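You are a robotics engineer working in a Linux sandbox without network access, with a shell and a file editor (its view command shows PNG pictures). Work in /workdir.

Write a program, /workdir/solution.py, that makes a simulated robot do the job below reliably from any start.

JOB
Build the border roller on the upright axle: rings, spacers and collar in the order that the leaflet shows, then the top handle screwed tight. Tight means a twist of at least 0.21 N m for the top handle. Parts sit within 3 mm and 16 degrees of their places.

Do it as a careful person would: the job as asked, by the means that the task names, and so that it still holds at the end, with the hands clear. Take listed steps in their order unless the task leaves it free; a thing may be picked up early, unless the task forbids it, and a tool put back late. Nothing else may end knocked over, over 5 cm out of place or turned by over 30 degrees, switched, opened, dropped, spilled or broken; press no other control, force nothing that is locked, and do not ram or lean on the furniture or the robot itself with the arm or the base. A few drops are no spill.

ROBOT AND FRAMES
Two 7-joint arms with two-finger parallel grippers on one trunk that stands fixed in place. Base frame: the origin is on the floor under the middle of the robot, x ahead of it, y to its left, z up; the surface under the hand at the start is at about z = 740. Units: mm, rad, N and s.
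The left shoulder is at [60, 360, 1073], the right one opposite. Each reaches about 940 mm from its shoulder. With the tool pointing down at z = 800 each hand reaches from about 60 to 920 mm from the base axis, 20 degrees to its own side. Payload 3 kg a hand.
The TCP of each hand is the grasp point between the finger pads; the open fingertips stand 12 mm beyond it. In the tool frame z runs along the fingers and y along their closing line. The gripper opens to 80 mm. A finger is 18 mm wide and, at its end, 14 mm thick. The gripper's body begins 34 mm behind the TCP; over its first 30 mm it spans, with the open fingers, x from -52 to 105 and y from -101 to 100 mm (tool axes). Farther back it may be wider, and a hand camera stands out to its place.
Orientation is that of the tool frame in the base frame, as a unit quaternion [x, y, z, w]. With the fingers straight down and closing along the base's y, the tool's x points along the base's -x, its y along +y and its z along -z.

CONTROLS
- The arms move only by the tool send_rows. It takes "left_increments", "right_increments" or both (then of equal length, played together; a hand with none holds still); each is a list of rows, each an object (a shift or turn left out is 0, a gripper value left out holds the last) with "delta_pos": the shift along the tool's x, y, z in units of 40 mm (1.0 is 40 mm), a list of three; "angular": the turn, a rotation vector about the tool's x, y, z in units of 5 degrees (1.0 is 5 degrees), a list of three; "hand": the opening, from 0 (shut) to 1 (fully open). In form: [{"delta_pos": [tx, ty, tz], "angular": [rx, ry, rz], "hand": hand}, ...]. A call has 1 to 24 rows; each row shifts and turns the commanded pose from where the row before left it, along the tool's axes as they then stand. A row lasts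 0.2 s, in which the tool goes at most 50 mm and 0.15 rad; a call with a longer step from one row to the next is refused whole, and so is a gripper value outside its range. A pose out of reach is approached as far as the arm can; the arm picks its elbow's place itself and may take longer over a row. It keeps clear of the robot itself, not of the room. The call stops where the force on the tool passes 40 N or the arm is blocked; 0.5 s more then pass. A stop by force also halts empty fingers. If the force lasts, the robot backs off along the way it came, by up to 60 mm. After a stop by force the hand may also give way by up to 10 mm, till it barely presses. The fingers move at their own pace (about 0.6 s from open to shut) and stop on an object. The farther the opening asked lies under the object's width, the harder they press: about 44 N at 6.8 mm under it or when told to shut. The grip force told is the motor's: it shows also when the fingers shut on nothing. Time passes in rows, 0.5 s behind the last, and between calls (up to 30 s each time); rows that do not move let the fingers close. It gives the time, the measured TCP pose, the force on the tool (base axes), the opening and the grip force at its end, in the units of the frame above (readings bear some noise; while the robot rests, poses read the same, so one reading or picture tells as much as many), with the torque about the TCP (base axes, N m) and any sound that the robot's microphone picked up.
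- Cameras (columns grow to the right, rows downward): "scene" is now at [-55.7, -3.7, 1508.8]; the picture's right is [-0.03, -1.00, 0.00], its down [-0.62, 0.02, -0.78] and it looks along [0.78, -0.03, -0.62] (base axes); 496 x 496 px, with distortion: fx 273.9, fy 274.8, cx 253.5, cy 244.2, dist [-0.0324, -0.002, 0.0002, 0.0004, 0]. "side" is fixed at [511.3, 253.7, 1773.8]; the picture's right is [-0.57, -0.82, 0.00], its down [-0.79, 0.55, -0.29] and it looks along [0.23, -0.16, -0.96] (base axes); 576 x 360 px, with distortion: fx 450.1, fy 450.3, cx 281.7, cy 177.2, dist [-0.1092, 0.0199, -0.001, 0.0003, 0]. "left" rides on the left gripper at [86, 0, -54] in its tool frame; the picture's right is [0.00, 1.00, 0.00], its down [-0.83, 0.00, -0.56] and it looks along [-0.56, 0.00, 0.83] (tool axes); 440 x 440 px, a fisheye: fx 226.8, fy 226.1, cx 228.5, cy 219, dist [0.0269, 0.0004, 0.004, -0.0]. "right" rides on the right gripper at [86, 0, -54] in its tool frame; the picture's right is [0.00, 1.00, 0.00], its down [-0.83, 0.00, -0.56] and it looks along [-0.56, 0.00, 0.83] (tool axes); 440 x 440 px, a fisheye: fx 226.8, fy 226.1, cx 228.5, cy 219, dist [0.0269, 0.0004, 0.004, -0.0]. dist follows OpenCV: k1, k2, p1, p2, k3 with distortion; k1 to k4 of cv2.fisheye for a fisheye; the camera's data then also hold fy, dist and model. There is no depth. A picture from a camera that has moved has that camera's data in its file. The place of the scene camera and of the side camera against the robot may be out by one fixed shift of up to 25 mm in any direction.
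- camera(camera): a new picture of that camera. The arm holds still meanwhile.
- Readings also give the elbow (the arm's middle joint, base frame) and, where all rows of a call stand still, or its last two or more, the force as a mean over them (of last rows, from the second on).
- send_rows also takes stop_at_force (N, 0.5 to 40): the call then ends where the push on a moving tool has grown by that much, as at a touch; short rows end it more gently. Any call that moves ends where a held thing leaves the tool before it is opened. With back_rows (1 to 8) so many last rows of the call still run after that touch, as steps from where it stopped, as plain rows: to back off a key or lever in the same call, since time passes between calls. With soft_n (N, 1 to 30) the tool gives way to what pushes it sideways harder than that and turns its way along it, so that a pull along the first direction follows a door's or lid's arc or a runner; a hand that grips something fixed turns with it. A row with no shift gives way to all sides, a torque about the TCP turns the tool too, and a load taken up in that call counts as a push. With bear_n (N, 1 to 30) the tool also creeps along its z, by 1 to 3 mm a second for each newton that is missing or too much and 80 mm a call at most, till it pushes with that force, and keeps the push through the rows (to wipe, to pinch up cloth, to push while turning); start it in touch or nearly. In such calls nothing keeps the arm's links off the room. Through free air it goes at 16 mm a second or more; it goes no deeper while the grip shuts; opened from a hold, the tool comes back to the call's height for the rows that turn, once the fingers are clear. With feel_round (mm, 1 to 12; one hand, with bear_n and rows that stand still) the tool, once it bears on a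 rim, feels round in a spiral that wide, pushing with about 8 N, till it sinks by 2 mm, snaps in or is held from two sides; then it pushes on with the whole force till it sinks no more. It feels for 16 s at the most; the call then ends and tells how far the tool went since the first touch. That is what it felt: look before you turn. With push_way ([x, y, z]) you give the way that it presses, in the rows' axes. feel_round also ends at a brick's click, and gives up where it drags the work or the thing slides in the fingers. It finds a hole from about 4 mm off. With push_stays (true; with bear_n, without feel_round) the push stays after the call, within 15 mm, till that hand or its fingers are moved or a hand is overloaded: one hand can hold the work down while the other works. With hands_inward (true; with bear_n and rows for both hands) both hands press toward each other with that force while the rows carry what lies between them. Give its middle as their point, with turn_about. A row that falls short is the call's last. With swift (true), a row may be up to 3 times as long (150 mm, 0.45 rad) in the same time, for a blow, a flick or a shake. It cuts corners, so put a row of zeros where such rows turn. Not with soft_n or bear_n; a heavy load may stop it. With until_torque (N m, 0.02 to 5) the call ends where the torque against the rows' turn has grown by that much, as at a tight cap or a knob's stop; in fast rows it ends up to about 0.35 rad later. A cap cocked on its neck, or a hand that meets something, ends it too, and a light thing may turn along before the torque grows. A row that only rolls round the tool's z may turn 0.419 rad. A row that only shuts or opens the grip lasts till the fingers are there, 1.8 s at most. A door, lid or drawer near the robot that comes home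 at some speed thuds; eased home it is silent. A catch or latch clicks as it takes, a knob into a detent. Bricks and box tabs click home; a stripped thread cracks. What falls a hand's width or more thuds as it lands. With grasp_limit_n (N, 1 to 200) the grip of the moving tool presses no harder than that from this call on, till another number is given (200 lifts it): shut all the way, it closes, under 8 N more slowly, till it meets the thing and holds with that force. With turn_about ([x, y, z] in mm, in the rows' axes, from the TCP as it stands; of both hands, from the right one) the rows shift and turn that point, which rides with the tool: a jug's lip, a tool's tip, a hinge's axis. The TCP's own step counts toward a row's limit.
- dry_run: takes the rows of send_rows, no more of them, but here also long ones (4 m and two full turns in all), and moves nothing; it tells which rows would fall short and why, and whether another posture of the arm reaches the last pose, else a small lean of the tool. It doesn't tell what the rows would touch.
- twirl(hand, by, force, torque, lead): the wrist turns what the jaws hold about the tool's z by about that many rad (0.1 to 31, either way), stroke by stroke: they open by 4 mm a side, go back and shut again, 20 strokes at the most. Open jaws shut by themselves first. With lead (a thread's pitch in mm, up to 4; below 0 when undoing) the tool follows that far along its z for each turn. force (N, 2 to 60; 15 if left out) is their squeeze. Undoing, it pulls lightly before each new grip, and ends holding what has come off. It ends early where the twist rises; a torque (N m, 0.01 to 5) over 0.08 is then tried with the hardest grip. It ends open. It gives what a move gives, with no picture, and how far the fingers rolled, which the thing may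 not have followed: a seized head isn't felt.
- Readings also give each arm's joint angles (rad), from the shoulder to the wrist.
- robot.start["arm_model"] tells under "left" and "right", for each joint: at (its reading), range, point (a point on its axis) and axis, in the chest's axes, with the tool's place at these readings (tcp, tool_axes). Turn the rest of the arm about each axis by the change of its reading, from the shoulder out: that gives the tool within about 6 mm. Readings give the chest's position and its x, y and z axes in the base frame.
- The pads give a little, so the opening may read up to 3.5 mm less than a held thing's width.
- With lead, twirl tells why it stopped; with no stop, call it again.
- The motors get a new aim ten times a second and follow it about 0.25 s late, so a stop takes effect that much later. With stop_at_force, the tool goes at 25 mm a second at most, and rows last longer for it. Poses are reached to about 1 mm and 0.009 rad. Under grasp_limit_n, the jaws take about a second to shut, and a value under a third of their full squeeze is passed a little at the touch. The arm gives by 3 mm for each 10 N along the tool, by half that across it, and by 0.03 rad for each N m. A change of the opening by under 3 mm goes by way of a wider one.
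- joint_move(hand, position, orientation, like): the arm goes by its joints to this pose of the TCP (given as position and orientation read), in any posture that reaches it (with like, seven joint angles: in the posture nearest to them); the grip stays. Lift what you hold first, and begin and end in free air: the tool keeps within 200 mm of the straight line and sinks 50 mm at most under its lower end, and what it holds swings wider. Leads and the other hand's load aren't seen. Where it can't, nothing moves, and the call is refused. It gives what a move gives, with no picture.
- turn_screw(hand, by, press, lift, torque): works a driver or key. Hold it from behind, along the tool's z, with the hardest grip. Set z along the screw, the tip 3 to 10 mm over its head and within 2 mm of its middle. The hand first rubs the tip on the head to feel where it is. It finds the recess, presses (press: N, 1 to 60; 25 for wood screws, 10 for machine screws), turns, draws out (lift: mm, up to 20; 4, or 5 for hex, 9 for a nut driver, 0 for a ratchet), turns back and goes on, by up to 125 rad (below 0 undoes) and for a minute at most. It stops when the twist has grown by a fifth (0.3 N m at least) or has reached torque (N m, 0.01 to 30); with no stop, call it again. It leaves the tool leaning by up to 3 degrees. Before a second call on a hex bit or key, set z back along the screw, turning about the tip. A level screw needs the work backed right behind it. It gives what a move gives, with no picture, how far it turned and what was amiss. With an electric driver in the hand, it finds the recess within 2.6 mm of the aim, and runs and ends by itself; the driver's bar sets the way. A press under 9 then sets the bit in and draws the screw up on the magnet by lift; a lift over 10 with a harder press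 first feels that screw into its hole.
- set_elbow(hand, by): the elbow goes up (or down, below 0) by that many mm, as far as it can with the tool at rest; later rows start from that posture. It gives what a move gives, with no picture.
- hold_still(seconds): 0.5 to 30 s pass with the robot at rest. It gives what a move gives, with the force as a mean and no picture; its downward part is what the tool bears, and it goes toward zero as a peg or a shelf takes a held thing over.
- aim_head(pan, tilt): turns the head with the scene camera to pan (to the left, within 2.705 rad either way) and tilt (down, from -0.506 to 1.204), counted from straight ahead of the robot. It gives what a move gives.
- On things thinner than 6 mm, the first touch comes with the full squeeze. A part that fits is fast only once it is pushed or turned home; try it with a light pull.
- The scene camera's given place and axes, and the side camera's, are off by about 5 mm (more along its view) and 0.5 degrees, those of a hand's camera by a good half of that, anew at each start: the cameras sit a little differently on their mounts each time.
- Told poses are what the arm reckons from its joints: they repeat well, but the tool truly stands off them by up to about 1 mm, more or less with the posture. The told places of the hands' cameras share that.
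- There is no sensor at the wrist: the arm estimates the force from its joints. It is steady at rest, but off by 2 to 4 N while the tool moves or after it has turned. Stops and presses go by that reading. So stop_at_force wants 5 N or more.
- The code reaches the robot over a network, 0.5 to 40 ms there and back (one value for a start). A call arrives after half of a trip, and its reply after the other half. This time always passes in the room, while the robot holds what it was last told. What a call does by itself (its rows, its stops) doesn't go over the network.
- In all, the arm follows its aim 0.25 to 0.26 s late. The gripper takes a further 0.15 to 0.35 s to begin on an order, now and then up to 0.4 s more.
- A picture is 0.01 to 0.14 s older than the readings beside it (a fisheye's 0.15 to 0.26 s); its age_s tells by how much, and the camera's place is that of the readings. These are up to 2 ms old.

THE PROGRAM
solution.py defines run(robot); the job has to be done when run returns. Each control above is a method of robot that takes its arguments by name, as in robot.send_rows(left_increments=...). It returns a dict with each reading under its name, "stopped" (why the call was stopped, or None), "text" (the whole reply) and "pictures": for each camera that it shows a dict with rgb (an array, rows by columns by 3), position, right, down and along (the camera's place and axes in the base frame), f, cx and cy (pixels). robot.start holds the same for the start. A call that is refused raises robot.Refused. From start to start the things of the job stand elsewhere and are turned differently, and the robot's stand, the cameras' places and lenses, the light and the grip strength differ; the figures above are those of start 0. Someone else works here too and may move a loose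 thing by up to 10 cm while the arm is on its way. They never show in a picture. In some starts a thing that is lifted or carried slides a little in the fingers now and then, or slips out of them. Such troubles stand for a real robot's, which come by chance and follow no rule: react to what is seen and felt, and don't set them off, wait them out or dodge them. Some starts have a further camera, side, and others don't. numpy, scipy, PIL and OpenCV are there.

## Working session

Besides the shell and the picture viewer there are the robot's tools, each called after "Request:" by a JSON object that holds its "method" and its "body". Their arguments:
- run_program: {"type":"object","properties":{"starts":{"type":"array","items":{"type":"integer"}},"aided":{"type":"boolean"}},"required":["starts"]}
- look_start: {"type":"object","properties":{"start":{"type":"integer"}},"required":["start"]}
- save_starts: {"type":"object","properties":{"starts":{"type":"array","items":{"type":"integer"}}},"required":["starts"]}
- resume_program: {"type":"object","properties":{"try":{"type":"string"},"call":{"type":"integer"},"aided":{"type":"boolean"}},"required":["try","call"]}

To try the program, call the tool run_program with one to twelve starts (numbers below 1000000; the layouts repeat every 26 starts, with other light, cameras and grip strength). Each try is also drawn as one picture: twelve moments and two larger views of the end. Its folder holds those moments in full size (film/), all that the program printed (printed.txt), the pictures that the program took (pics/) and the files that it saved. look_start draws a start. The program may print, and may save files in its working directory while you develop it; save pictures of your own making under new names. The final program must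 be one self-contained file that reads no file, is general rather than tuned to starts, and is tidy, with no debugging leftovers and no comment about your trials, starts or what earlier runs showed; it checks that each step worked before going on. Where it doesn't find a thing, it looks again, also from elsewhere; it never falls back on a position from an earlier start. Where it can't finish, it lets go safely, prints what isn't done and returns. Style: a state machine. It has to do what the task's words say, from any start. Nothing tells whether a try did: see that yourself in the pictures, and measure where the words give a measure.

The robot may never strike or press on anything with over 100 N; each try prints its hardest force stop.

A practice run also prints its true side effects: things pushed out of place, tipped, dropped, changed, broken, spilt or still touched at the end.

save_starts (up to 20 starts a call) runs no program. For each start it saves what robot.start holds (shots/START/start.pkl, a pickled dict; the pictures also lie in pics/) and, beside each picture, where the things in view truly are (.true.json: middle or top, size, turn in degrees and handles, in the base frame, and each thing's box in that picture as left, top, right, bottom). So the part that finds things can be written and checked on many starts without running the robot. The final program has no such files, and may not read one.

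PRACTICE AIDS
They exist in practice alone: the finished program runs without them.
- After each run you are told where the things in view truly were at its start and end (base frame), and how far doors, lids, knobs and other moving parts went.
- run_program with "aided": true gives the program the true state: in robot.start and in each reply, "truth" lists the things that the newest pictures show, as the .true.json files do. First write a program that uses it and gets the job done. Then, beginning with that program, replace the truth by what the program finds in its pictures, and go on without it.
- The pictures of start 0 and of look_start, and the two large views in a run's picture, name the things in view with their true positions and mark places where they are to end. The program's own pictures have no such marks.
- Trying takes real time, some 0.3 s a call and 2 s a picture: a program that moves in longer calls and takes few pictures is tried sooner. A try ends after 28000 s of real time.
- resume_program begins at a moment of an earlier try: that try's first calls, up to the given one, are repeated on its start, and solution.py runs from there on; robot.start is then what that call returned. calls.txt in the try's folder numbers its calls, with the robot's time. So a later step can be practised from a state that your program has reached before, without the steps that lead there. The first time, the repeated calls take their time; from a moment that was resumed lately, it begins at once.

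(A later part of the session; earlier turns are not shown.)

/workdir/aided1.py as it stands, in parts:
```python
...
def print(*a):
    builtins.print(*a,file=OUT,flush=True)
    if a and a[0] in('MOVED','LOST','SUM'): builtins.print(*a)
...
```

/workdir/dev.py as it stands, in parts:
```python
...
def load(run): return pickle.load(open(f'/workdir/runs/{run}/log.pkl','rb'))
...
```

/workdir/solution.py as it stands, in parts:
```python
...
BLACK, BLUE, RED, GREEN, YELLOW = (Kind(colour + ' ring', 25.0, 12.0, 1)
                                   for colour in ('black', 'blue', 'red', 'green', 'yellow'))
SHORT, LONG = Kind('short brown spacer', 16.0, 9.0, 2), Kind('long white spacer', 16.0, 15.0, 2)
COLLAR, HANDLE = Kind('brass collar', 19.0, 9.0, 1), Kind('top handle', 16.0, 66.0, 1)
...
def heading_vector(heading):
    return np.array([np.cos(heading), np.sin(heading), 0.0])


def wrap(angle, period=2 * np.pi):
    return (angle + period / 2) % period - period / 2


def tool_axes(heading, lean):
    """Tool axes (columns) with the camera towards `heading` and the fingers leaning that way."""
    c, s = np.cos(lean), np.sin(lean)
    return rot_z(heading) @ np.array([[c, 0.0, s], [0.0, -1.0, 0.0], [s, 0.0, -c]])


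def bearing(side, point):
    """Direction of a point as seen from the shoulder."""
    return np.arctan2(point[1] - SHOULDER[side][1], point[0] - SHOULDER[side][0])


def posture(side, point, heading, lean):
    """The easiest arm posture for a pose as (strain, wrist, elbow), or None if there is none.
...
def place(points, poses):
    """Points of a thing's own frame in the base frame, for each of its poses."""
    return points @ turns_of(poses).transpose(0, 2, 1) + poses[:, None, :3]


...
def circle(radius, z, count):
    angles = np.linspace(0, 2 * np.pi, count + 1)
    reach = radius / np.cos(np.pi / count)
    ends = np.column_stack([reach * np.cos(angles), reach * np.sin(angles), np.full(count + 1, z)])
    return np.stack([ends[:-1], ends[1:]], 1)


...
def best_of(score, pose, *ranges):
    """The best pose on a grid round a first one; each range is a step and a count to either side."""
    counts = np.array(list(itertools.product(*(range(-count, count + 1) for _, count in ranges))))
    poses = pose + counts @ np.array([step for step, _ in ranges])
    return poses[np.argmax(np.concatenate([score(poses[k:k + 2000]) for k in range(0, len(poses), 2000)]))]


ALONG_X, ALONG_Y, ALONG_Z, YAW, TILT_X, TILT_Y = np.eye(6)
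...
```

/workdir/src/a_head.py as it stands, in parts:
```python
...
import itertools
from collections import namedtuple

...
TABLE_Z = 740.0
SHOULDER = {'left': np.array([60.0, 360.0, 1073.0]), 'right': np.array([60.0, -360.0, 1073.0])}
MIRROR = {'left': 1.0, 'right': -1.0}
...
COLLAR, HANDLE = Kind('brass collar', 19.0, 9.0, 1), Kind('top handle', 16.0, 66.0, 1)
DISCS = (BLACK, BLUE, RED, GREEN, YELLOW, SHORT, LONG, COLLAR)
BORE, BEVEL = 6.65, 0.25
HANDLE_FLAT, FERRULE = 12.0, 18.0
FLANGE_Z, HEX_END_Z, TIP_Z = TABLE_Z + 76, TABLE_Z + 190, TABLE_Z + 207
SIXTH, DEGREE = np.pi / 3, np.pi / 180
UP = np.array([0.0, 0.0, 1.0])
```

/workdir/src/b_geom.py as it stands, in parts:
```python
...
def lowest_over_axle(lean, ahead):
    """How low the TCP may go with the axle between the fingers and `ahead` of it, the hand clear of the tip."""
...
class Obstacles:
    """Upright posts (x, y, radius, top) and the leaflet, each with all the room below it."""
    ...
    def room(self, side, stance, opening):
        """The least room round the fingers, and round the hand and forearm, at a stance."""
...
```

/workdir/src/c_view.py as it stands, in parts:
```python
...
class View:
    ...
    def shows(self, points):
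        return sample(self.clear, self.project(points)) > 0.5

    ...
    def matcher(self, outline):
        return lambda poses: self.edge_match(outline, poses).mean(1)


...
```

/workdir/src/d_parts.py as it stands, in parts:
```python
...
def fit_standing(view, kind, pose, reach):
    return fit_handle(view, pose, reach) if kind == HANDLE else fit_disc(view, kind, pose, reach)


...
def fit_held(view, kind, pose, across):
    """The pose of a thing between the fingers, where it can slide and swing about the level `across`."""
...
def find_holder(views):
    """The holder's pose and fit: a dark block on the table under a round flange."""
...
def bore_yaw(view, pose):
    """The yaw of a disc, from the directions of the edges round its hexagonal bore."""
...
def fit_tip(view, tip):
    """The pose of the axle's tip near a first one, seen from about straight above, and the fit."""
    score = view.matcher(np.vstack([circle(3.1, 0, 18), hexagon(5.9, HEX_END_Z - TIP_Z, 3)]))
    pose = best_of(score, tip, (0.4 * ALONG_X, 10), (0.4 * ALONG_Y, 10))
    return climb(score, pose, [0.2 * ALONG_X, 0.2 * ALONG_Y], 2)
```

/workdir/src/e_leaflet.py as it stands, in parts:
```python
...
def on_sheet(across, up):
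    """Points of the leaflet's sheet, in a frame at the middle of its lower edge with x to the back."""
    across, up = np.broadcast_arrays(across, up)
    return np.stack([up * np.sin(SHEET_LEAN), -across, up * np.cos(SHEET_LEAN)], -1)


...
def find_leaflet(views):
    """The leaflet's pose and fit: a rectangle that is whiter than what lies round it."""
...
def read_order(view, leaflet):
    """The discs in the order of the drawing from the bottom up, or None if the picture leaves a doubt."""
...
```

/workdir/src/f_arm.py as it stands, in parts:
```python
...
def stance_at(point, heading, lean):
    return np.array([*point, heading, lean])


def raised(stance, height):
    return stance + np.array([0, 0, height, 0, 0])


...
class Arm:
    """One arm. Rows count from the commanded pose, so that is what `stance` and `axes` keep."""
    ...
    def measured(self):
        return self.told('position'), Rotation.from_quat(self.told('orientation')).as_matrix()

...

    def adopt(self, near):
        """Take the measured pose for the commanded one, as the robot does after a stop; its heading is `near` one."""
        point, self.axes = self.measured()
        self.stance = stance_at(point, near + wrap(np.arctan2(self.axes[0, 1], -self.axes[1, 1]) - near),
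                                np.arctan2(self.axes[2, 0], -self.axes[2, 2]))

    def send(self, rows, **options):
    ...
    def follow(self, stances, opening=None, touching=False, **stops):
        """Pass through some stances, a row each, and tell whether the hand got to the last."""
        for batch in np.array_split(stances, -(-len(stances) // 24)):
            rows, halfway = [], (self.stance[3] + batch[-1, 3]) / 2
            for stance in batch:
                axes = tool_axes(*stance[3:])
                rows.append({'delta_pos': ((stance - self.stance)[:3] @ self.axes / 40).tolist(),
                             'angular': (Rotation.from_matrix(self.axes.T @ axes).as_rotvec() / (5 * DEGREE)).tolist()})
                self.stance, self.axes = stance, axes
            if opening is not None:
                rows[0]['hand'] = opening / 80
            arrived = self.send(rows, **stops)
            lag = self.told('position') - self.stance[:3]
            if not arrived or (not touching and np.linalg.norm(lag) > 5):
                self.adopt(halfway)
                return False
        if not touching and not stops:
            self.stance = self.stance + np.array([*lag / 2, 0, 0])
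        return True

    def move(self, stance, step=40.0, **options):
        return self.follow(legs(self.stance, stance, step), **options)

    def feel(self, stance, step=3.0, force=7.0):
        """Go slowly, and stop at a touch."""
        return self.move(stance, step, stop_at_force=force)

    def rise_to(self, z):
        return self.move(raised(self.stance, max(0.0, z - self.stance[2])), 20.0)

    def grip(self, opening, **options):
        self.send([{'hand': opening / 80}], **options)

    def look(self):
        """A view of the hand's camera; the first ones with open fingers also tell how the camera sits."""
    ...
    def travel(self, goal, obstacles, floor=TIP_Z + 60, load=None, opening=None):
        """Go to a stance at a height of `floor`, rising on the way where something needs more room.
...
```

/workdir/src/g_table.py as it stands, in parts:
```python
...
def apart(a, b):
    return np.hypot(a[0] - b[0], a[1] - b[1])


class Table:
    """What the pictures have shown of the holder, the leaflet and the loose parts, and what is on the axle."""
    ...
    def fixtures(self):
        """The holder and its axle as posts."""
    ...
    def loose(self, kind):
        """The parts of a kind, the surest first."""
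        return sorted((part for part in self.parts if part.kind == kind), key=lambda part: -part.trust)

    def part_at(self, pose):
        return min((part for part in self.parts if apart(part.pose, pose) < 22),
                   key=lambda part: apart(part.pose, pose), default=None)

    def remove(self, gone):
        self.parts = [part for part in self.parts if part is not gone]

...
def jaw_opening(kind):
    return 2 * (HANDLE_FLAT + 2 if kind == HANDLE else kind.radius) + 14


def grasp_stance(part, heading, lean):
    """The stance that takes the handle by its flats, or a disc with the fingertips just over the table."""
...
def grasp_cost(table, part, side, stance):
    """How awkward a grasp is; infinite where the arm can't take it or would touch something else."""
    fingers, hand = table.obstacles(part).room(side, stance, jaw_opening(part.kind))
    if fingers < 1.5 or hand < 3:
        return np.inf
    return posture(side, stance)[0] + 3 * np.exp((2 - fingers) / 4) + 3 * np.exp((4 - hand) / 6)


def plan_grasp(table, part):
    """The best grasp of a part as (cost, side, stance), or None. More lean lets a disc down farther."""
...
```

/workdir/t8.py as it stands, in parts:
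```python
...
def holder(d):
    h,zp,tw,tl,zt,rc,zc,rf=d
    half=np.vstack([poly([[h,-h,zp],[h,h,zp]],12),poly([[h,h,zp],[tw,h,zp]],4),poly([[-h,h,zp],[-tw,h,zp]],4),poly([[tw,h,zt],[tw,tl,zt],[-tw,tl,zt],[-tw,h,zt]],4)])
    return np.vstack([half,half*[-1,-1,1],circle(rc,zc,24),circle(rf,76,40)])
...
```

```bash
cd /workdir && python - <<'E'
def sub(f,a,b):
    s=open(f).read(); assert s.count(a)==1,(f,a,s.count(a)); open(f,'w').write(s.replace(a,b))
sub('src/f_arm.py','''    def adopt(self, near):
        """Take the measured pose for the commanded one, as the robot does after a stop; its heading is `near` one."""
        point, self.axes = self.measured()
        self.stance = stance_at(point, near + wrap(np.arctan2(self.axes[0, 1], -self.axes[1, 1]) - near),
                                np.arctan2(self.axes[2, 0], -self.axes[2, 2]))
''','''    def actual(self, near=None):
        """The measured stance, with its heading within half a turn of `near` or of the commanded one."""
        (point, axes), near = self.measured(), self.stance[3] if near is None else near
        return stance_at(point, near + wrap(np.arctan2(axes[0, 1], -axes[1, 1]) - near), np.arctan2(axes[2, 0], -axes[2, 2]))

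    def adopt(self, near):
        """Take the measured pose for the commanded one, as the robot does after a stop."""
        self.stance, self.axes = self.actual(near), self.measured()[1]
''')
E
cat >> src/d_parts.py <<'E'


def fit_threaded(view, kind, tip, lowest):
    """The height of the upper face of a disc on the axle, no lower than `lowest`, and how well it fits."""
    score = view.matcher(circle(kind.radius - BEVEL, 0, 48))
    poses = [best_of(score, pose_at(*tip[:2], z), (0.5 * ALONG_X, 1), (0.5 * ALONG_Y, 1))
             for z in np.arange(lowest, TIP_Z + kind.height, 1.0)]
    fits = score(np.array(poses))
    return poses[np.argmax(fits)][2], fits.max()
E
cat >> src/g_table.py <<'E'


class Hold:
    """How a part sits in a hand: its foot in the tool frame, the lean that sets it upright, and its twist."""

    def __init__(self, kind, pose, stance):
        axes = tool_axes(*stance[3:])
        self.kind, self.twist = kind, pose[3] - stance[3]
        self.foot = (place(-kind.height * UP[None], pose[None])[0, 0] - stance[:3]) @ axes
        self.lean = stance[4] - pose[4:] @ axes[:2, 1]

    def foot_at(self, stance):
        return stance[:3] + tool_axes(*stance[3:]) @ self.foot

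    def pose_at(self, stance):
        tilt = (stance[4] - self.lean) * tool_axes(*stance[3:])[:, 1]
        top = self.foot_at(stance) + Rotation.from_rotvec(tilt).apply(self.kind.height * UP)
        return np.array([*top, stance[3] + self.twist, *tilt[:2]])

    def stance_for(self, foot, heading):
        return stance_at(foot - tool_axes(heading, self.lean) @ self.foot, heading, self.lean)

    def rim(self):
        """Points round the foot, in the tool frame."""
        return self.foot + circle(self.kind.radius, 0, 12)[:, 0] @ tool_axes(0, self.lean)

    def seen(self, view, stance):
        """The hold as a view shows it, and how well that fits."""
        pose, fit = fit_held(view, self.kind, self.pose_at(stance), tool_axes(*stance[3:])[:, 1])
        if self.kind != HANDLE:
            pose[3] = bore_yaw(view, pose)
        hold = Hold(self.kind, pose, stance)
        hold.twist = self.twist + wrap(hold.twist - self.twist, SIXTH)
        if abs(hold.lean - self.lean) < 4 * DEGREE:
            hold.lean = self.lean
        return hold, fit
E
cat > src/h_job.py <<'E'


# ---------------------------------------------------------------- the job

# Stances of the left hand that look over its half of the table; the right hand's are their mirror images.
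LOOKOUTS = np.array([(720, 300, 1030, 0, 34), (830, 280, 1020, 0, 45), (740, 110, 1030, -20, 34),
                     (670, 170, 1030, -15, 12), (820, 110, 1030, -18, 45), (690, 420, 1030, 5, 15),
                     (850, 420, 1020, 5, 45), (740, 560, 1030, 20, 30)]) * [1, 1, 1, DEGREE, DEGREE]
PARKING = np.array([740, 400, 1020, 0, 20 * DEGREE])
SCREWING_LEAN, SCREWING_GRIP = 20 * DEGREE, 32


def for_side(arm, stance):
    return stance * [1, arm.mirror, 1, arm.mirror, 1]


class Job:
    """The state machine: each state is a method that returns the next one, or None at the end."""

    def __init__(self, robot):
        self.arms = {side: Arm(robot, side) for side in SHOULDER}
        self.arm, self.table = None, Table()
        self.order = self.target = self.grasp = self.hold = self.tip = self.heading = None
        self.last_seen, self.visits, self.trouble = None, Counter(), None

    def run(self):
        state = self.survey
        while state is not None:
            try:
                state = state()
            except self.arms['left'].robot.Refused as refusal:
                state = None if state == self.give_up else self.fail(f'the robot refused a call ({refusal})')

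    # ---- helpers

    @property
    def kind(self):
        """The kind of part that goes on next."""
        return (self.order + [HANDLE])[len(self.table.stack)]

    def fail(self, trouble):
        self.trouble = trouble
        return self.give_up

    def again(self, step, limit):
        """Count a try of a step for the present part, and tell whether it is still within the limit."""
        self.visits[step, len(self.table.stack)] += 1
        return self.visits[step, len(self.table.stack)] <= limit

    def use(self, side):
        """Work with one arm, the other out of its way."""
        if self.arm is not None and self.arm.side != side:
            self.go(for_side(self.arm, PARKING))
        self.arm = self.arms[side]

    def go(self, stance, opening=None):
        return self.arm.travel(stance, self.table.obstacles(), opening=opening)

    def look_from(self, side, stance):
        self.use(side)
        self.go(stance, 80)
        return self.arm.look()

    def lookouts(self, first, last):
        return [(side, for_side(arm, stance)) for side, arm in self.arms.items() for stance in LOOKOUTS[first:last]]

    def holding(self):
        across = 2 * (HANDLE_FLAT if self.kind == HANDLE else self.kind.radius)
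        return -4 < self.arm.width - across < (4.5 if self.kind == HANDLE else 1.5)

    def facing_axle(self):
        return bearing(self.arm.side, self.tip) + self.arm.mirror * 10 * DEGREE

    # ---- finding things

    def survey(self):
        """Find the leaflet, the holder and the loose parts, from more places if need be."""
        table, views = self.table, []
        for first, last in ((0, 3), (3, 5), (5, 7)):
            views += [self.look_from(side, stance) for side, stance in self.lookouts(first, last)]
            (leaflet, leaflet_fit), (holder, holder_fit) = find_leaflet(views), find_holder(views)
            if leaflet_fit > 0.4 and holder_fit > 0.4:
                table.leaflet, table.holder, table.parts = leaflet, holder, []
                self.tip = pose_at(*holder[:2], TIP_Z, holder[3] + np.pi / 2)
                for view in views:
                    table.note(view)
                if all(len(table.loose(kind)) >= kind.count for kind in (*DISCS, HANDLE)):
                    break
        if table.holder is None:
            return self.fail('the leaflet or the holder was not found')
        return self.read

    def read(self):
        """Read the order of the parts off the leaflet's drawing, from close by."""
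        leaflet, obstacles = self.table.leaflet, self.table.obstacles()
        drawing = place(on_sheet(DRAWING_AXIS, 0.0)[None], leaflet[None])[0, 0]
        for distance, lean, side in itertools.product((190, 240, 290, 150), (55, 45), SHOULDER):
            point = drawing - distance * heading_vector(leaflet[3]) + 290 * UP
            stance = stance_at(point, leaflet[3], lean * DEGREE)
            if (posture(side, stance)[0] < 3 and min(obstacles.room(side, stance, 80)) > 20
                    and apart(point, SHOULDER[side]) > 600 and MIRROR[side] * point[1] > -40):
                self.order = read_order(self.look_from(side, stance), leaflet)
                if self.order:
                    return self.choose
        for side, stance in self.lookouts(0, 7):
            self.order = read_order(self.look_from(side, stance), leaflet)
            if self.order:
                return self.choose
        return self.fail('the leaflet could not be read')

    def search(self):
        """Look over the table for the next part, beginning where it was last seen."""
        if not self.again('search', 3):
            return self.fail(f'no {self.kind.name} was found where a hand can take it')
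        near = self.tip if self.last_seen is None else self.last_seen
        for side, stance in sorted(self.lookouts(0, None), key=lambda lookout: (
                MIRROR[lookout[0]] * near[1] < 0, apart(lookout[1], near))):
            self.table.note(self.look_from(side, stance))
            if any(plan_grasp(self.table, part) for part in self.table.loose(self.kind)):
                return self.choose
        return self.search

    # ---- taking a part

    def choose(self):
        """Choose the next part and a grasp; of two alike, first the one that is harder to take."""
        wanted = (self.order + [HANDLE])[len(self.table.stack):].count(self.kind)
        plans = [(plan, part) for part in self.table.loose(self.kind) if (plan := plan_grasp(self.table, part))]
        if not plans:
            return self.search
        if not self.again('choose', 12):
            return self.fail(f'the {self.kind.name} could not be taken')
        (_, side, self.grasp), self.target = max(plans[:wanted], key=lambda option: option[0][0])
        self.last_seen = self.target.pose
        self.use(side)
        return self.hover

    def hover(self):
        """Look at the part and its neighbours from just above, and choose again if they aren't as thought."""
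        self.go(raised(self.grasp, 70), jaw_opening(self.kind))
        view, planned = self.arm.look(), self.target
        self.table.remove(planned)
        self.table.note(view)
        self.target = self.table.part_at(planned.pose)
        if self.target is None or self.target.kind != self.kind or apart(self.target.pose, planned.pose) > 12:
            return self.choose
        self.grasp = grasp_stance(self.target, *self.grasp[3:])
        return self.pick if grasp_cost(self.table, self.target, self.arm.side, self.grasp) < 12 else self.choose

    def pick(self):
        """Go down round the part, making sure on the way that it still lies there, and grip it."""
        arm, pose = self.arm, self.target.pose
        arm.move(raised(self.grasp, 45))
        for height, leeway in ((22, 4.0), (0, 2.5)):
            arrived = arm.feel(raised(self.grasp, height), 4.0)
            view, expected = arm.look(), pose
            pose, fit = fit_standing(view, self.kind, pose, 6.0)
            if not arrived or fit < 0.36 or apart(pose, expected) > leeway:
                arm.rise_to(self.grasp[2] + 70)
                return self.hover if self.again('hover', 12) else self.fail(f'the {self.kind.name} could not be taken')
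            self.grasp = grasp_stance(self.target._replace(pose=pose), *self.grasp[3:])
        if self.kind != HANDLE:
            pose[3] = bore_yaw(view, pose)
        arm.grip(0)
        if not self.holding():
            arm.grip(jaw_opening(self.kind))
            arm.rise_to(self.grasp[2] + 70)
            return self.choose
        self.hold = Hold(self.kind, pose, arm.actual())
        self.hold.foot[1] = 0.0
        self.table.remove(self.target)
        return self.carry

    def put_back(self):
        """Set the held part down where it lay."""
        arm, hold = self.arm, self.hold
        stance = hold.stance_for(np.array([*self.target.pose[:2], TABLE_Z]), self.grasp[3])
        stance[4] = np.clip(stance[4], self.grasp[4] - 15 * DEGREE, self.grasp[4] + 15 * DEGREE)
        arm.travel(raised(stance, 45), self.table.obstacles(), stance[2] + 55, hold.rim())
        arm.feel(raised(stance, -3), force=5)
        arm.grip(jaw_opening(self.kind))
        arm.rise_to(stance[2] + 70)
        self.hold = None
        self.table.parts.append(self.target)
        return self.give_up if self.trouble else self.choose

    def recover(self):
        """The part has left the fingers: it is on the axle or somewhere on the table."""
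        self.hold, self.last_seen = None, self.arm.stance
        self.arm.grip(jaw_opening(self.kind), grasp_limit_n=200)
        if self.kind != HANDLE and apart(self.arm.stance, self.tip) < 30:
            self.arm.rise_to(TIP_Z + 25)
            if self.height_on_axle()[1] > 0.5:
                return self.inspect
        self.table.note(self.look_from(self.arm.side, raised(self.arm.stance, TIP_Z + 70 - self.arm.stance[2])))
        return self.choose

    # ---- putting a disc on the axle

    def aiming_stance(self, further=0.0):
        """Where the camera looks down on the tip past the held part, the part's flats set to the shaft's."""
        hold, facing = self.hold, self.facing_axle()
        if self.kind == HANDLE:
            self.heading = facing + SIXTH / 2
        else:
            self.heading = facing + wrap(self.tip[3] - hold.twist - facing, SIXTH)
        back = max(86 * np.cos(hold.lean) - 54 * np.sin(hold.lean), self.kind.radius + 14) + further
        return hold.stance_for(self.tip[:3] + 13 * UP - back * heading_vector(self.heading), self.heading)

    def carry(self):
        """Carry the part low over the table, and up beside the axle."""
        floor = self.hold.stance_for((TABLE_Z + 55) * UP, 0.0)[2]
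        self.arm.travel(self.aiming_stance(), self.table.obstacles(), floor, self.hold.rim())
        return self.aim if self.holding() else self.recover

    def aim(self):
        """See in one picture how the part sits in the fingers and where the tip is."""
        if not self.again('aim', 9):
            return self.fail(f'the {self.kind.name} would not go on the axle')
        for further in (0, 8, 16, 4):
            stance = self.aiming_stance(further)
            if np.abs((stance - self.arm.stance) * [1, 1, 1, 30, 60]).max() > 3:
                self.arm.rise_to(stance[2])
                self.arm.move(stance, 15.0)
            view = self.arm.look()
            if not self.holding():
                return self.recover
            (hold, fit), (tip, tip_fit) = self.hold.seen(view, self.arm.actual()), fit_tip(view, self.tip)
            if fit > 0.27:
                swung, self.hold = hold.lean != self.hold.lean, hold
                if not 5 * DEGREE < hold.lean < 52 * DEGREE:
                    break
                if tip_fit > 0.5 and not swung:
                    self.tip = tip
                    self.aiming_stance()
                    return self.seat if self.kind == HANDLE else self.thread
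        return self.put_back

    def thread(self):
        """Lower the disc over the tip and down the shaft as far as the hand can go, and let it go there."""
        arm, hold = self.arm, self.hold
        over = hold.stance_for(self.tip[:3] + 13 * UP, self.heading)
        arm.move(over, 12.0)
        ahead = (self.tip - hold.pose_at(over) * 0)[:2] @ heading_vector(self.heading)[:2] - over[:2] @ heading_vector(self.heading)[:2]
        lowest = max(hold.foot_at(over)[2] - over[2] + lowest_over_axle(hold.lean, ahead), self.table.stack_top - 2)
        for turn in np.array([0, 7, -7, 14, -14, 21, -21, 28]) * DEGREE:
            if turn:
                arm.move(hold.stance_for(np.array([*self.tip[:2], HEX_END_Z + 4]), self.heading + turn), 4.0,
                         until_torque=0.4)
            arm.feel(hold.stance_for(np.array([*self.tip[:2], lowest]), self.heading + turn))
            foot = hold.foot_at(arm.actual())[2]
            if not self.holding():
                return self.recover
            if foot > TIP_Z - 9:
                break
            if foot < max(HEX_END_Z - 7, self.table.stack_top + 3):
                arm.grip(jaw_opening(self.kind))
                self.hold = None
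                arm.rise_to(TIP_Z + 20)
                return self.inspect
        arm.feel(raised(arm.stance, over[2] - arm.stance[2]), force=10)
        return self.aim

    def height_on_axle(self):
        """How far above its place the next disc shows on the axle, seen aslant, and how well it fits."""
        facing, seat = self.facing_axle(), self.table.stack_top + self.kind.height
        self.arm.move(stance_at(self.tip[:3] + 5 * UP - 120 * heading_vector(facing), facing, 45 * DEGREE))
        height, fit = fit_threaded(self.arm.look(), self.kind, self.tip, seat - 5)
        return height - seat, fit

    def inspect(self):
        """Make sure that the disc has slid all the way down, and push it down if it hasn't."""
        arm, (excess, fit) = self.arm, self.height_on_axle()
        if excess < 5 or fit < 0.3:
            self.table.stack.append(self.kind)
            return self.choose
        if not self.again('push', 3):
            return self.fail(f'the {self.kind.name} sticks on the axle')
        over = stance_at(self.tip[:3] + 30 * UP - 2 * heading_vector(self.facing_axle()), self.facing_axle(), 45 * DEGREE)
        arm.rise_to(over[2])
        arm.move(over, opening=19)
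        lowest = max(lowest_over_axle(over[4], 2.0), self.table.stack_top + self.kind.height + 13)
        arm.feel(raised(over, lowest - over[2]), force=12)
        arm.rise_to(TIP_Z + 20)
        return self.inspect

    # ---- the handle

    def seat(self):
        """Lower the handle until the tip has sunk into it."""
        arm, over = self.arm, self.hold.stance_for(self.tip[:3] + 13 * UP, self.heading)
        arm.move(over, 12.0)
        arm.feel(raised(over, -28), 1.5, 5.0)
        view = arm.look()
        if not self.holding():
            return self.recover
        hold, fit = self.hold.seen(view, arm.actual())
        foot = (hold if fit > 0.27 else self.hold).foot_at(arm.actual())
        if abs(foot[2] - (TIP_Z - 9)) < 4.5:
            return self.screw
        arm.rise_to(over[2])
        return self.aim

    def stroke(self, start, way):
        """From a stance, turn the handle by a sixth about the axle; tell whether it followed the fingers."""
        arm, flats = self.arm, 2 * HANDLE_FLAT
        for share in (1 / 3, 2 / 3, 1):
            arm.move(start + way * share * np.array([0, 0, 1.5, SIXTH, 0]), touching=True, until_torque=0.6)
            if arm.width > flats + 0.8:
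                return False
        return True

    def regrip(self, stance):
        self.arm.grip(38)
        self.arm.move(stance)
        self.arm.grip(0, grasp_limit_n=SCREWING_GRIP)

    def screw(self):
        """Turn the handle home. The grip is set so that its corners part the fingers once it is tight."""
        arm = self.arm
        start = stance_at([*self.tip[:2], arm.stance[2]], self.heading, SCREWING_LEAN)
        self.stroke(arm.stance, -1)
        for strokes in range(1, 48):
            self.regrip(start)
            if not self.holding():
                return self.recover
            if not self.stroke(start, -1):
                break
        else:
            return self.fail('the handle turns but does not tighten')
        if strokes < 12:
            return self.fail('the handle jams')
        self.hold = None
        return self.finish

    # ---- the end

    def finish(self):
        self.arm.grip(50, grasp_limit_n=200)
        self.arm.rise_to(TIP_Z + 100)
        self.table.stack.append(HANDLE)
        self.arm.move(raised(for_side(self.arm, PARKING), 30))
        print('Done: the roller is built and its handle is tight.')

    def give_up(self):
        """Let go safely, clear the hands away and tell what is left."""
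        if self.hold is not None and self.holding():
            return self.put_back
        if self.arm is not None:
            self.arm.grip(max(self.arm.width, 50), grasp_limit_n=200)
            self.go(for_side(self.arm, PARKING))
        left = [kind.name for kind in (self.order or list(DISCS))[len(self.table.stack):] + [HANDLE]]
        print(f'Not done, as {self.trouble}. Still to fit: {", ".join(left)}.')


def run(robot):
    Job(robot).run()
E
python - <<'E'
def sub(f,a,b):
    s=open(f).read(); assert s.count(a)==1,(f,a,s.count(a)); open(f,'w').write(s.replace(a,b))
sub('/workdir/src/h_job.py',"ahead = (self.tip - hold.pose_at(over) * 0)[:2] @ heading_vector(self.heading)[:2] - over[:2] @ heading_vector(self.heading)[:2]","ahead = (self.tip[:3] - over[:3]) @ heading_vector(self.heading)")
sub('/workdir/src/a_head.py',"from collections import namedtuple","from collections import Counter, namedtuple")
E
cat > devtail.py <<'E'


import pickle, traceback, time as _time
np.set_printoptions(precision=1, suppress=True, linewidth=220)
_OUT = open('out.txt', 'w')
_LOG, _JOB, _SUM = [], [], []
def note(*a):
    print(*a, file=_OUT, flush=True)
def _truth(r):
    t = r.get('truth') or []
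    j = _JOB[0] if _JOB else None
    if not t or j is None or j.arm is None: return ''
    near = [o for o in t if apart(o['centre'], j.arm.stance) < 70 and 'axle' not in o['name'] and 'leaf' not in o['name']]
    near = sorted(near, key=lambda o: np.linalg.norm(o['centre'] - j.arm.stance[:3]))[:1]
    return [(o['name'][:9], o['centre'], o['yaw'], o['tilt']) for o in near]
class _Spy:
    def __init__(s, robot):
        s.robot, s.start, s.last, s.n, s.Refused = robot, robot.start, robot.start, 0, robot.Refused
    def __getattr__(s, name):
        def call(**k):
            r = getattr(s.robot, name)(**k); s.n += 1
            if name == 'camera':
                j = _JOB[0]
                _LOG.append((s.n, k['camera'], r['pictures'][k['camera']], {a: b for a, b in s.last.items() if a not in ('pictures', 'text', 'truth')}, r.get('truth'),
                             (_JOB[1], len(j.table.stack), j.tip, j.hold and dict(vars(j.hold), kind=j.hold.kind.name), j.target and (j.target.kind.name, j.target.pose))))
                note(f'#{s.n} picture {len(_LOG)-1}', k['camera'], _truth(r))
            elif 'time_s' in r:
                s.last = r
                for side in SHOULDER:
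                    if side + '_increments' in k or k.get('hand') == side:
                        R = Rotation.from_quat(r[side + '_orientation']).as_matrix()
                        note(f"#{s.n} t{r['time_s']} {side[0]} n{len(k.get(side+'_increments', []))}", np.array(r[side + '_position']), 'h%.0f l%.0f' % (np.degrees(np.arctan2(R[0, 1], -R[1, 1])), np.degrees(np.arctan2(R[2, 0], -R[2, 2]))),
                             'F', r[side + '_force'], 'Tz', r[side + '_wrist_torque'][2], 'w', r[side + '_gripper_width'], (r['stopped'] or '')[:70], r.get('heard') or '', _truth(r) if _JOB[1] == 'screw' else '')
                if r.get('heard'): _SUM.append('HEARD(%s)' % str(r['heard'])[:30])
            return r
        return call
def _fmt(v):
    if isinstance(v, tuple): return ' '.join(_fmt(x) for x in v)
    if isinstance(v, Hold): return 'hold(foot %s lean %.1f twist %.1f)' % (v.foot, v.lean / DEGREE, v.twist / DEGREE % 60)
    if isinstance(v, np.ndarray) and v.shape == (6,): return '%s %s' % (v[:3], v[3:] / DEGREE)
    if isinstance(v, float): return '%.2f' % v
    if isinstance(v, list): return ''.join(k.name[0] for k in v)
    return str(v)
def _trace(f):
    def g(*a, **k):
        r = f(*a, **k); note('   ', f.__name__, _fmt(r)); return r
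    return g
for _n in ('find_leaflet', 'find_holder', 'read_order', 'fit_standing', 'fit_held', 'fit_tip', 'fit_threaded'):
    globals()[_n] = _trace(globals()[_n])
Hold.seen = _trace(Hold.seen)
def _state(name):
    f = getattr(Job, name)
    def g(self):
        _JOB[:] = self, name
        note('==', name, len(self.table.stack), self.order and len(self.table.stack) < 11 and self.kind.name)
        r = f(self)
        if name in ('survey', 'hover', 'search', 'recover'): note('    parts', [(p.kind.name[:3], *np.round(p.pose[:2]).astype(int).tolist(), round(float(p.trust), 2)) for p in self.table.parts])
        usual = dict(survey='read', read='choose', choose='hover', hover='pick', pick='carry', carry='aim', aim='thread seat', thread='inspect', inspect='choose', seat='screw', screw='finish', finish='None')
        nxt = getattr(r, 'state_name', 'None')
        if nxt not in usual.get(name, ''): _SUM.append(f'{len(self.table.stack)}:{name}>{nxt}')
        return r
    g.state_name = name
    setattr(Job, name, g)
for _n in [n for n, f in vars(Job).items() if callable(f) and n in 'survey read search choose hover pick put_back recover carry aim thread inspect seat screw finish give_up topple unscrew'.split()]:
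    _state(_n)
_run = run
def run(robot):
    try:
        _run(_Spy(robot))
    finally:
        pickle.dump(_LOG, open('log.pkl', 'wb'))
        note('cpu', _time.process_time()); print('ODD', ' '.join(_SUM))
E
cat > build.sh <<'E'
#!/bin/sh
cd /workdir && cat src/*.py $1 > solution.py && python -m py_compile solution.py && wc -l solution.py
E
chmod +x build.sh; ./build.sh devtail.py; python -m pyflakes solution.py 2>&1 | head
```

```text
1323 solution.py
python3.13: No module named pyflakes
```

Request:
{"method": "run_program", "body": {"starts": [3,5], "aided": true}}

```text
start 3: the program crashed; ended at 9 s after 4 calls; force stops 0; side effects: none; picture: runs/014_start3/film.png
truly, at the start (base frame, mm): line pattern ring middle [822.0, 282.0, 746.0], turned -102.0 degrees; short spacer middle [643.0, -250.0, 744.0], turned -45.0 degrees; wave pattern ring middle [669.0, -21.0, 746.0], turned -49.0 degrees; long spacer middle [712.0, 230.0, 747.0], turned -19.0 degrees; dot pattern ring middle [798.0, -228.0, 746.0], turned 12.0 degrees; long spacer middle [770.0, -89.0, 747.0], turned -33.0 degrees; diamond pattern ring middle [739.0, 151.0, 746.0], turned 1.0 degrees; short spacer middle [878.0, 143.0, 744.0], turned 4.0 degrees; bar pattern ring middle [633.0, 288.0, 746.0], turned 71.0 degrees; brass collar middle [642.0, -334.0, 744.0], turned 70.0 degrees; top handle middle [916.0, -210.0, 773.0], turned 118.0 degrees; roller axle middle [777.0, 10.0, 845.0], turned -90.0 degrees
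truly, at the end (base frame, mm): line pattern ring middle [822.0, 282.0, 746.0], turned -102.0 degrees; short spacer middle [643.0, -250.0, 744.0], turned -45.0 degrees; wave pattern ring middle [669.0, -21.0, 746.0], turned -49.0 degrees; long spacer middle [712.0, 230.0, 747.0], turned -19.0 degrees; dot pattern ring middle [798.0, -228.0, 746.0], turned 12.0 degrees; long spacer middle [770.0, -89.0, 747.0], turned -33.0 degrees; diamond pattern ring middle [739.0, 151.0, 746.0], turned 1.0 degrees; short spacer middle [878.0, 143.0, 744.0], turned 4.0 degrees; bar pattern ring middle [633.0, 288.0, 746.0], turned 71.0 degrees; brass collar middle [642.0, -334.0, 744.0], turned 70.0 degrees; top handle middle [916.0, -210.0, 773.0], turned 118.0 degrees; roller axle middle [777.0, 10.0, 845.0], turned -90.0 degrees; border roller leaflet middle [1065.0, 127.0, 873.0], turned -108.0 degrees
ODD 
Traceback (most recent call last):
  File "solution.py", line 1320, in run
    _run(_Spy(robot))
    ~~~~^^^^^^^^^^^^^
  File "solution.py", line 1251, in run
    Job(robot).run()
    ~~~~~~~~~~~~~~^^
  File "solution.py", line 924, in run
    state = state()
  File "solution.py", line 1307, in g
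    r = f(self)
  File "solution.py", line 974, in survey
    views += [self.look_from(side, stance) for side, stance in self.lookouts(first, last)]
              ~~~~~~~~~~~~~~^^^^^^^^^^^^^^
  File "solution.py", line 956, in look_from
    return self.arm.look()
           ~~~~~~~~~~~~~^^
  File "solution.py", line 705, in look
    self.camera_shifts += [shift] * (fit > 0.55)
                          ~~~~~~~~^~~~~~~~~~~~~~
TypeError: can't multiply sequence by non-int of type 'numpy.bool'

start 5: the program crashed; ended at 10 s after 4 calls; force stops 0; side effects: none; picture: runs/014_start5/film.png
truly, at the start (base frame, mm): line pattern ring middle [804.0, 267.0, 746.0], turned -98.0 degrees; short spacer middle [746.0, -289.0, 744.0], turned -55.0 degrees; wave pattern ring middle [744.0, -183.0, 746.0], turned -92.0 degrees; long spacer middle [693.0, 386.0, 747.0], turned -64.0 degrees; dot pattern ring middle [819.0, -265.0, 746.0], turned -9.0 degrees; long spacer middle [777.0, -83.0, 747.0], turned 7.0 degrees; diamond pattern ring middle [617.0, 114.0, 746.0], turned 51.0 degrees; short spacer middle [833.0, 145.0, 744.0], turned 45.0 degrees; bar pattern ring middle [697.0, 218.0, 746.0], turned 12.0 degrees; brass collar middle [673.0, -311.0, 744.0], turned 26.0 degrees; top handle middle [888.0, -352.0, 773.0], turned 82.0 degrees; roller axle middle [777.0, 10.0, 845.0], turned -90.0 degrees
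truly, at the end (base frame, mm): line pattern ring middle [804.0, 267.0, 746.0], turned -98.0 degrees; short spacer middle [746.0, -289.0, 744.0], turned -55.0 degrees; wave pattern ring middle [744.0, -183.0, 746.0], turned -92.0 degrees; long spacer middle [693.0, 386.0, 747.0], turned -64.0 degrees; dot pattern ring middle [819.0, -265.0, 746.0], turned -9.0 degrees; long spacer middle [777.0, -83.0, 747.0], turned 7.0 degrees; diamond pattern ring middle [617.0, 114.0, 746.0], turned 51.0 degrees; short spacer middle [833.0, 145.0, 744.0], turned 45.0 degrees; bar pattern ring middle [697.0, 218.0, 746.0], turned 12.0 degrees; brass collar middle [673.0, -311.0, 744.0], turned 26.0 degrees; top handle middle [888.0, -352.0, 773.0], turned 82.0 degrees; roller axle middle [777.0, 10.0, 845.0], turned -90.0 degrees; border roller leaflet middle [1015.0, 119.0, 873.0], turned -77.0 degrees
ODD 
Traceback (most recent call last):
  File "solution.py", line 1320, in run
    _run(_Spy(robot))
    ~~~~^^^^^^^^^^^^^
  File "solution.py", line 1251, in run
    Job(robot).run()
    ~~~~~~~~~~~~~~^^
  File "solution.py", line 924, in run
    state = state()
  File "solution.py", line 1307, in g
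    r = f(self)
  File "solution.py", line 974, in survey
    views += [self.look_from(side, stance) for side, stance in self.lookouts(first, last)]
              ~~~~~~~~~~~~~~^^^^^^^^^^^^^^
  File "solution.py", line 956, in look_from
    return self.arm.look()
           ~~~~~~~~~~~~~^^
  File "solution.py", line 705, in look
    self.camera_shifts += [shift] * (fit > 0.55)
                          ~~~~~~~~^~~~~~~~~~~~~~
TypeError: can't multiply sequence by non-int of type 'numpy.bool'
```

```bash
cd /workdir && python - <<'E'
def sub(f,a,b):
    s=open(f).read(); assert s.count(a)==1,(f,a,s.count(a)); open(f,'w').write(s.replace(a,b))
sub('/workdir/src/f_arm.py',"            self.camera_shifts += [shift] * (fit > 0.55)\n","            if fit > 0.55:\n                self.camera_shifts.append(shift)\n")
E
cat > mock.py <<'E'
"""Kinematic stand-in with truth-based perception: catches logic errors and shows the paths. usage: mock.py START [trouble..]"""
import sys,json,pickle,glob,os,time
import numpy as np
from scipy.spatial.transform import Rotation as Ro
os.makedirs('/tmp/mock',exist_ok=True); os.chdir('/tmp/mock')
G={}
for f in sorted(glob.glob('/workdir/src/*.py')): exec(compile(open(f).read(),f,'exec'),G)
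globals().update({k:v for k,v in G.items() if not k.startswith('__') and k!='run'})
NAMES={'line':BLACK,'wave':BLUE,'dot p':RED,'diamond':GREEN,'bar p':YELLOW,'short sp':SHORT,'long sp':LONG,'collar':COLLAR,'top handle':HANDLE}
ORDER=[BLACK,SHORT,BLUE,LONG,RED,LONG,GREEN,SHORT,YELLOW,COLLAR]
class Bot:
    class Refused(Exception): pass
    def __init__(s,n,trouble):
        s.start=pickle.load(open(f'/workdir/shots/{n}/start.pkl','rb')); s.r={k:v for k,v in s.start.items() if k!='pictures'}
        T={}
        for f in glob.glob(f'/workdir/shots/{n}/pics/*.true.json'):
            j=json.load(open(f)); j=j if isinstance(j,list) else j.get('things',j)
            for t in j: T[t['name'],tuple(t['centre'])]=t
        s.parts=[]; s.leaf=pose_at(1000,100,740)
        for t in T.values():
            k=[v for a,v in NAMES.items() if a in t['name']]
            if 'leaf' in t['name']: y=np.radians(t['yaw']+90); s.leaf=pose_at(*(np.array([*t['centre'][:2],740])-96*heading_vector(y)),y)
            elif k: s.parts.append([k[0],pose_at(*t['centre'][:2],740+k[0].height,np.radians(t['yaw']))])
        s.cmd={k:[np.array(s.r[k+'_position']),Ro.from_quat(s.r[k+'_orientation']).as_matrix()] for k in SHOULDER}
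        s.held=None; s.top=816; s.turned=0; s.trouble=trouble; s.calls=0; s.worst=99; s.bad=0; s.lifted=0
    def send_rows(s,**k):
        side='left' if 'left_increments' in k else 'right'; rows=k[side+'_increments']; assert 1<=len(rows)<=24; p,R=s.cmd[side]; s.r=dict(s.r,stopped=None); s.calls+=1
        for row in rows:
            d=np.array(row.get('delta_pos',[0,0,0]))*40; a=np.radians(np.array(row.get('angular',[0,0,0]))*5)
            assert np.linalg.norm(d)<=50 and np.linalg.norm(a)<=0.15,(d,a)
            p0,R0=p,R; p=p+R@d; R=R@Ro.from_rotvec(a).as_matrix(); s.r['time_s']=round(s.r['time_s']+max(.2,np.linalg.norm(d)/25*('stop_at_force' in k)),1)
            dh=wrap(np.arctan2(R[0,1],-R[1,1])-np.arctan2(R0[0,1],-R0[1,1]))
            if s.held:
                q=s.held[1]; q[:3]=p+R@s.off; q[3]+=dh; foot=q[2]-s.held[0].height
                stop=(938 if s.held[0]==HANDLE else s.top) if apart(q,(777,10))<3 else 947 if apart(q,(777,10))<20 else 740
                if foot<stop-.01 and 'stop_at_force' in k: p=p+(stop-foot)*UP; q[2]+=stop-foot; s.r['stopped']='force'; break
                if s.held[0]==HANDLE and foot<940 and stop==938:
                    s.turned-=dh
                    if s.turned>24.3*SIXTH: s.r[side+'_gripper_width']=26
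                if 'slip' in s.trouble and foot>900: s.trouble.remove('slip'); q[:3]=[700,-150,740+s.held[0].height]; s.held=None; s.r[side+'_gripper_width']=0; s.r['stopped']='left'; break
            if 'hand' in row:
                w=row['hand']*80; assert 0<=w<=80
                if w<1:
                    c=[x for x in s.parts if np.linalg.norm(x[1][:3]-p)<26 and (x[1][2]<830 or x[0]==HANDLE)]
                    if c: s.held=c[0]; s.off=R.T@(c[0][1][:3]-p); w=23.7 if c[0][0]==HANDLE else 2*c[0][0].radius-1
                elif s.held:
                    q=s.held[1]
                    if apart(q,(777,10))<4 and s.held[0]!=HANDLE: s.drop=max(getattr(s,'drop',0),q[2]-s.held[0].height-s.top); s.top+=s.held[0].height; q[2]=s.top
                    s.held=None
                s.r[side+'_gripper_width']=w
            if 'move' in s.trouble and not s.held:
                c=[x for x in s.parts if np.linalg.norm(x[1][:3]-p)<35]
                if c: s.trouble.remove('move'); c[0][1][:2]+=[-30,40]
            J=G['_JOB'][0]; A=J.arms[side]; st=stance_at(p,A.stance[3]+wrap(np.arctan2(R[0,1],-R[1,1])-A.stance[3]),np.arctan2(R[2,0],-R[2,2]))
            if G['_JOB'][1] in('carry','hover','read','search','finish','inspect','aim'):
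                ob=Obstacles(J.table.fixtures()+[(*x[1][:2],x[0].radius,x[1][2]) for x in s.parts if x is not s.held and apart(x[1],(777,10))>5],s.leaf)
                m=min(ob.room(side,st,s.r[side+'_gripper_width']))
                if m<s.worst and p[2]>775: s.worst=m; s.where=(G['_JOB'][1],st[:3].round())
                if len(rows)<12 and posture(side,st)[0]==np.inf: s.bad+=1
        s.cmd[side]=[p,R]; s.r[side+'_position']=p.round(1).tolist(); s.r[side+'_orientation']=Ro.from_matrix(R).as_quat().tolist(); s.r['time_s']+=.5
        return s.r
    def hold_still(s,seconds): s.r=dict(s.r,time_s=s.r['time_s']+seconds); s.calls+=1; return s.r
    def camera(s,camera):
        p,R=s.cmd[camera]; P=dict(s.start['pictures'][camera]); P.update(position=p+R@[86,0,-54],right=R@[0,1,0],down=R@[-.829,0,-.559],along=R@[-.559,0,.829]); s.calls+=1
        return dict(pictures={camera:P})
def patch(B):
    def vis(v,x): return v.shows(x[1][:3]) and apart(x[1],v.eye)<1.2*(v.eye[2]-x[1][2]) and x[1][2]<830 and x is not B.held
    def near(v,k,pose,*a):
        x=min(B.parts,key=lambda x:np.linalg.norm(x[1][:3]-pose[:3])); return (x[1].copy(),.7) if apart(x[1],pose)<8 else (pose,.1)
    G.update(camera_shift=lambda *a:(np.zeros(3),.9),find_leaflet=lambda V:(B.leaf,.7),find_holder=lambda V:(pose_at(777,10,740),.6),read_order=lambda *a:list(ORDER),
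      spot_discs=lambda v:[(.7,x[0],x[1].copy()) for x in B.parts if x[0]!=HANDLE and vis(v,x)],spot_handle=lambda v:[(.5,x[0],x[1].copy()) for x in B.parts if x[0]==HANDLE and vis(v,x)],
      fit_standing=near,fit_held=near,bore_yaw=lambda v,p:p[3],fit_tip=lambda v,t:(t,.8),fit_threaded=lambda v,k,t,low:(B.top,.7),spot_wheels=lambda *a:[])
B=Bot(int(sys.argv[1]),sys.argv[2:]); patch(B)
exec(compile(open('/workdir/devtail.py').read(),'devtail','exec'),G)
G['_LOG']=type('L',(list,),{'append':lambda s,x:None})(); G['pickle']=type('P',(),{'dump':staticmethod(lambda *a:None)})
G['run'](B); print(sys.argv[1],len(B.parts),'parts; time',round(B.r['time_s']),'calls',B.calls,'worst',round(B.worst),B.where,'infeasible rows',B.bad,'drop',round(B.drop))
E
time python mock.py 3; python mock.py 5 slip move
```

```text
Done: the roller is built and its handle is tight.
ODD 
3 11 parts; time 498 calls 413 worst 16 ('inspect', array([748.,   1., 963.])) infeasible rows 0 drop 63
Done: the roller is built and its handle is tight.
ODD 0:pick>hover 0:hover>choose 0:carry>recover 0:recover>choose 0:choose>search 0:search>choose
5 11 parts; time 565 calls 452 worst 17 ('inspect', array([747.,   1., 963.])) infeasible rows 0 drop 71
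real	0m4.272s
user	0m4.295s
sys	0m0.168s
```

```bash
cd /workdir && for n in $(seq 0 25); do python mock.py $n 2>&1 | tr '\n' ' ' | sed 's/Done: the roller is built and its handle is tight./ok/; s/array//' | cut -c1-260; echo; done
```

```text
ok ODD  0 11 parts; time 529 calls 418 worst 16 ('carry', ([ 829., -297.,  793.])) infeasible rows 0 drop 63 

ok ODD  1 11 parts; time 504 calls 415 worst 17 ('inspect', ([748.,  18., 963.])) infeasible rows 0 drop 69 

ok ODD  2 11 parts; time 511 calls 416 worst 18 ('carry', ([ 778., -122.,  931.])) infeasible rows 0 drop 71 

ok ODD  3 11 parts; time 498 calls 413 worst 16 ('inspect', ([748.,   1., 963.])) infeasible rows 0 drop 63 

ok ODD  4 11 parts; time 489 calls 411 worst 12 ('hover', ([886., 101., 826.])) infeasible rows 0 drop 69 

ok ODD  5 11 parts; time 529 calls 419 worst 17 ('inspect', ([747.,   1., 963.])) infeasible rows 0 drop 71 

ok ODD  6 11 parts; time 503 calls 414 worst 14 ('inspect', ([754.,   3., 964.])) infeasible rows 0 drop 63 

ok ODD  7 11 parts; time 495 calls 412 worst 16 ('inspect', ([748.,   1., 963.])) infeasible rows 0 drop 71 

ok ODD  8 11 parts; time 492 calls 412 worst 15 ('hover', ([881., -90., 826.])) infeasible rows 0 drop 63 

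ok ODD  9 11 parts; time 504 calls 414 worst 16 ('inspect', ([748.,   1., 963.])) infeasible rows 0 drop 63 

ok ODD  10 11 parts; time 496 calls 411 worst 16 ('inspect', ([748.,  18., 963.])) infeasible rows 0 drop 63 

ok ODD  11 11 parts; time 496 calls 411 worst 16 ('inspect', ([748.,  18., 963.])) infeasible rows 0 drop 71 

ok ODD  12 11 parts; time 500 calls 412 worst 17 ('inspect', ([748.,  19., 963.])) infeasible rows 0 drop 71 

ok ODD  13 11 parts; time 499 calls 411 worst 18 ('inspect', ([748.,  18., 963.])) infeasible rows 0 drop 63 

ok ODD  14 11 parts; time 493 calls 412 worst 18 ('inspect', ([747.,  19., 963.])) infeasible rows 0 drop 69 

ok ODD  15 11 parts; time 542 calls 423 worst 18 ('inspect', ([748.,  19., 963.])) infeasible rows 0 drop 63 

ok ODD  16 11 parts; time 541 calls 423 worst 18 ('inspect', ([748.,   1., 963.])) infeasible rows 0 drop 63 

ok ODD  17 11 parts; time 503 calls 415 worst 14 ('inspect', ([754.,   3., 964.])) infeasible rows 0 drop 63 

ok ODD  18 11 parts; time 492 calls 411 worst 18 ('carry', ([764., -73., 865.])) infeasible rows 0 drop 69 

ok ODD  19 11 parts; time 518 calls 419 worst 18 ('carry', ([724.,  59., 851.])) infeasible rows 0 drop 63 

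ok ODD  20 11 parts; time 543 calls 423 worst 16 ('inspect', ([748.,   1., 963.])) infeasible rows 0 drop 63 

ok ODD  21 11 parts; time 499 calls 413 worst 17 ('inspect', ([747.,   1., 963.])) infeasible rows 0 drop 69 

ok ODD  22 11 parts; time 505 calls 415 worst 14 ('inspect', ([754.,   2., 964.])) infeasible rows 0 drop 69 

ok ODD  23 11 parts; time 504 calls 413 worst 14 ('inspect', ([754.,   3., 964.])) infeasible rows 0 drop 63 

ok ODD  24 11 parts; time 514 calls 418 worst 8 ('carry', ([886., -73., 793.])) infeasible rows 0 drop 63 

ok ODD  25 11 parts; time 532 calls 421 worst 17 ('inspect', ([747.,   1., 963.])) infeasible rows 0 drop 63 
```

```bash
cd /workdir && ./build.sh devtail.py
```

```text
1324 solution.py
```

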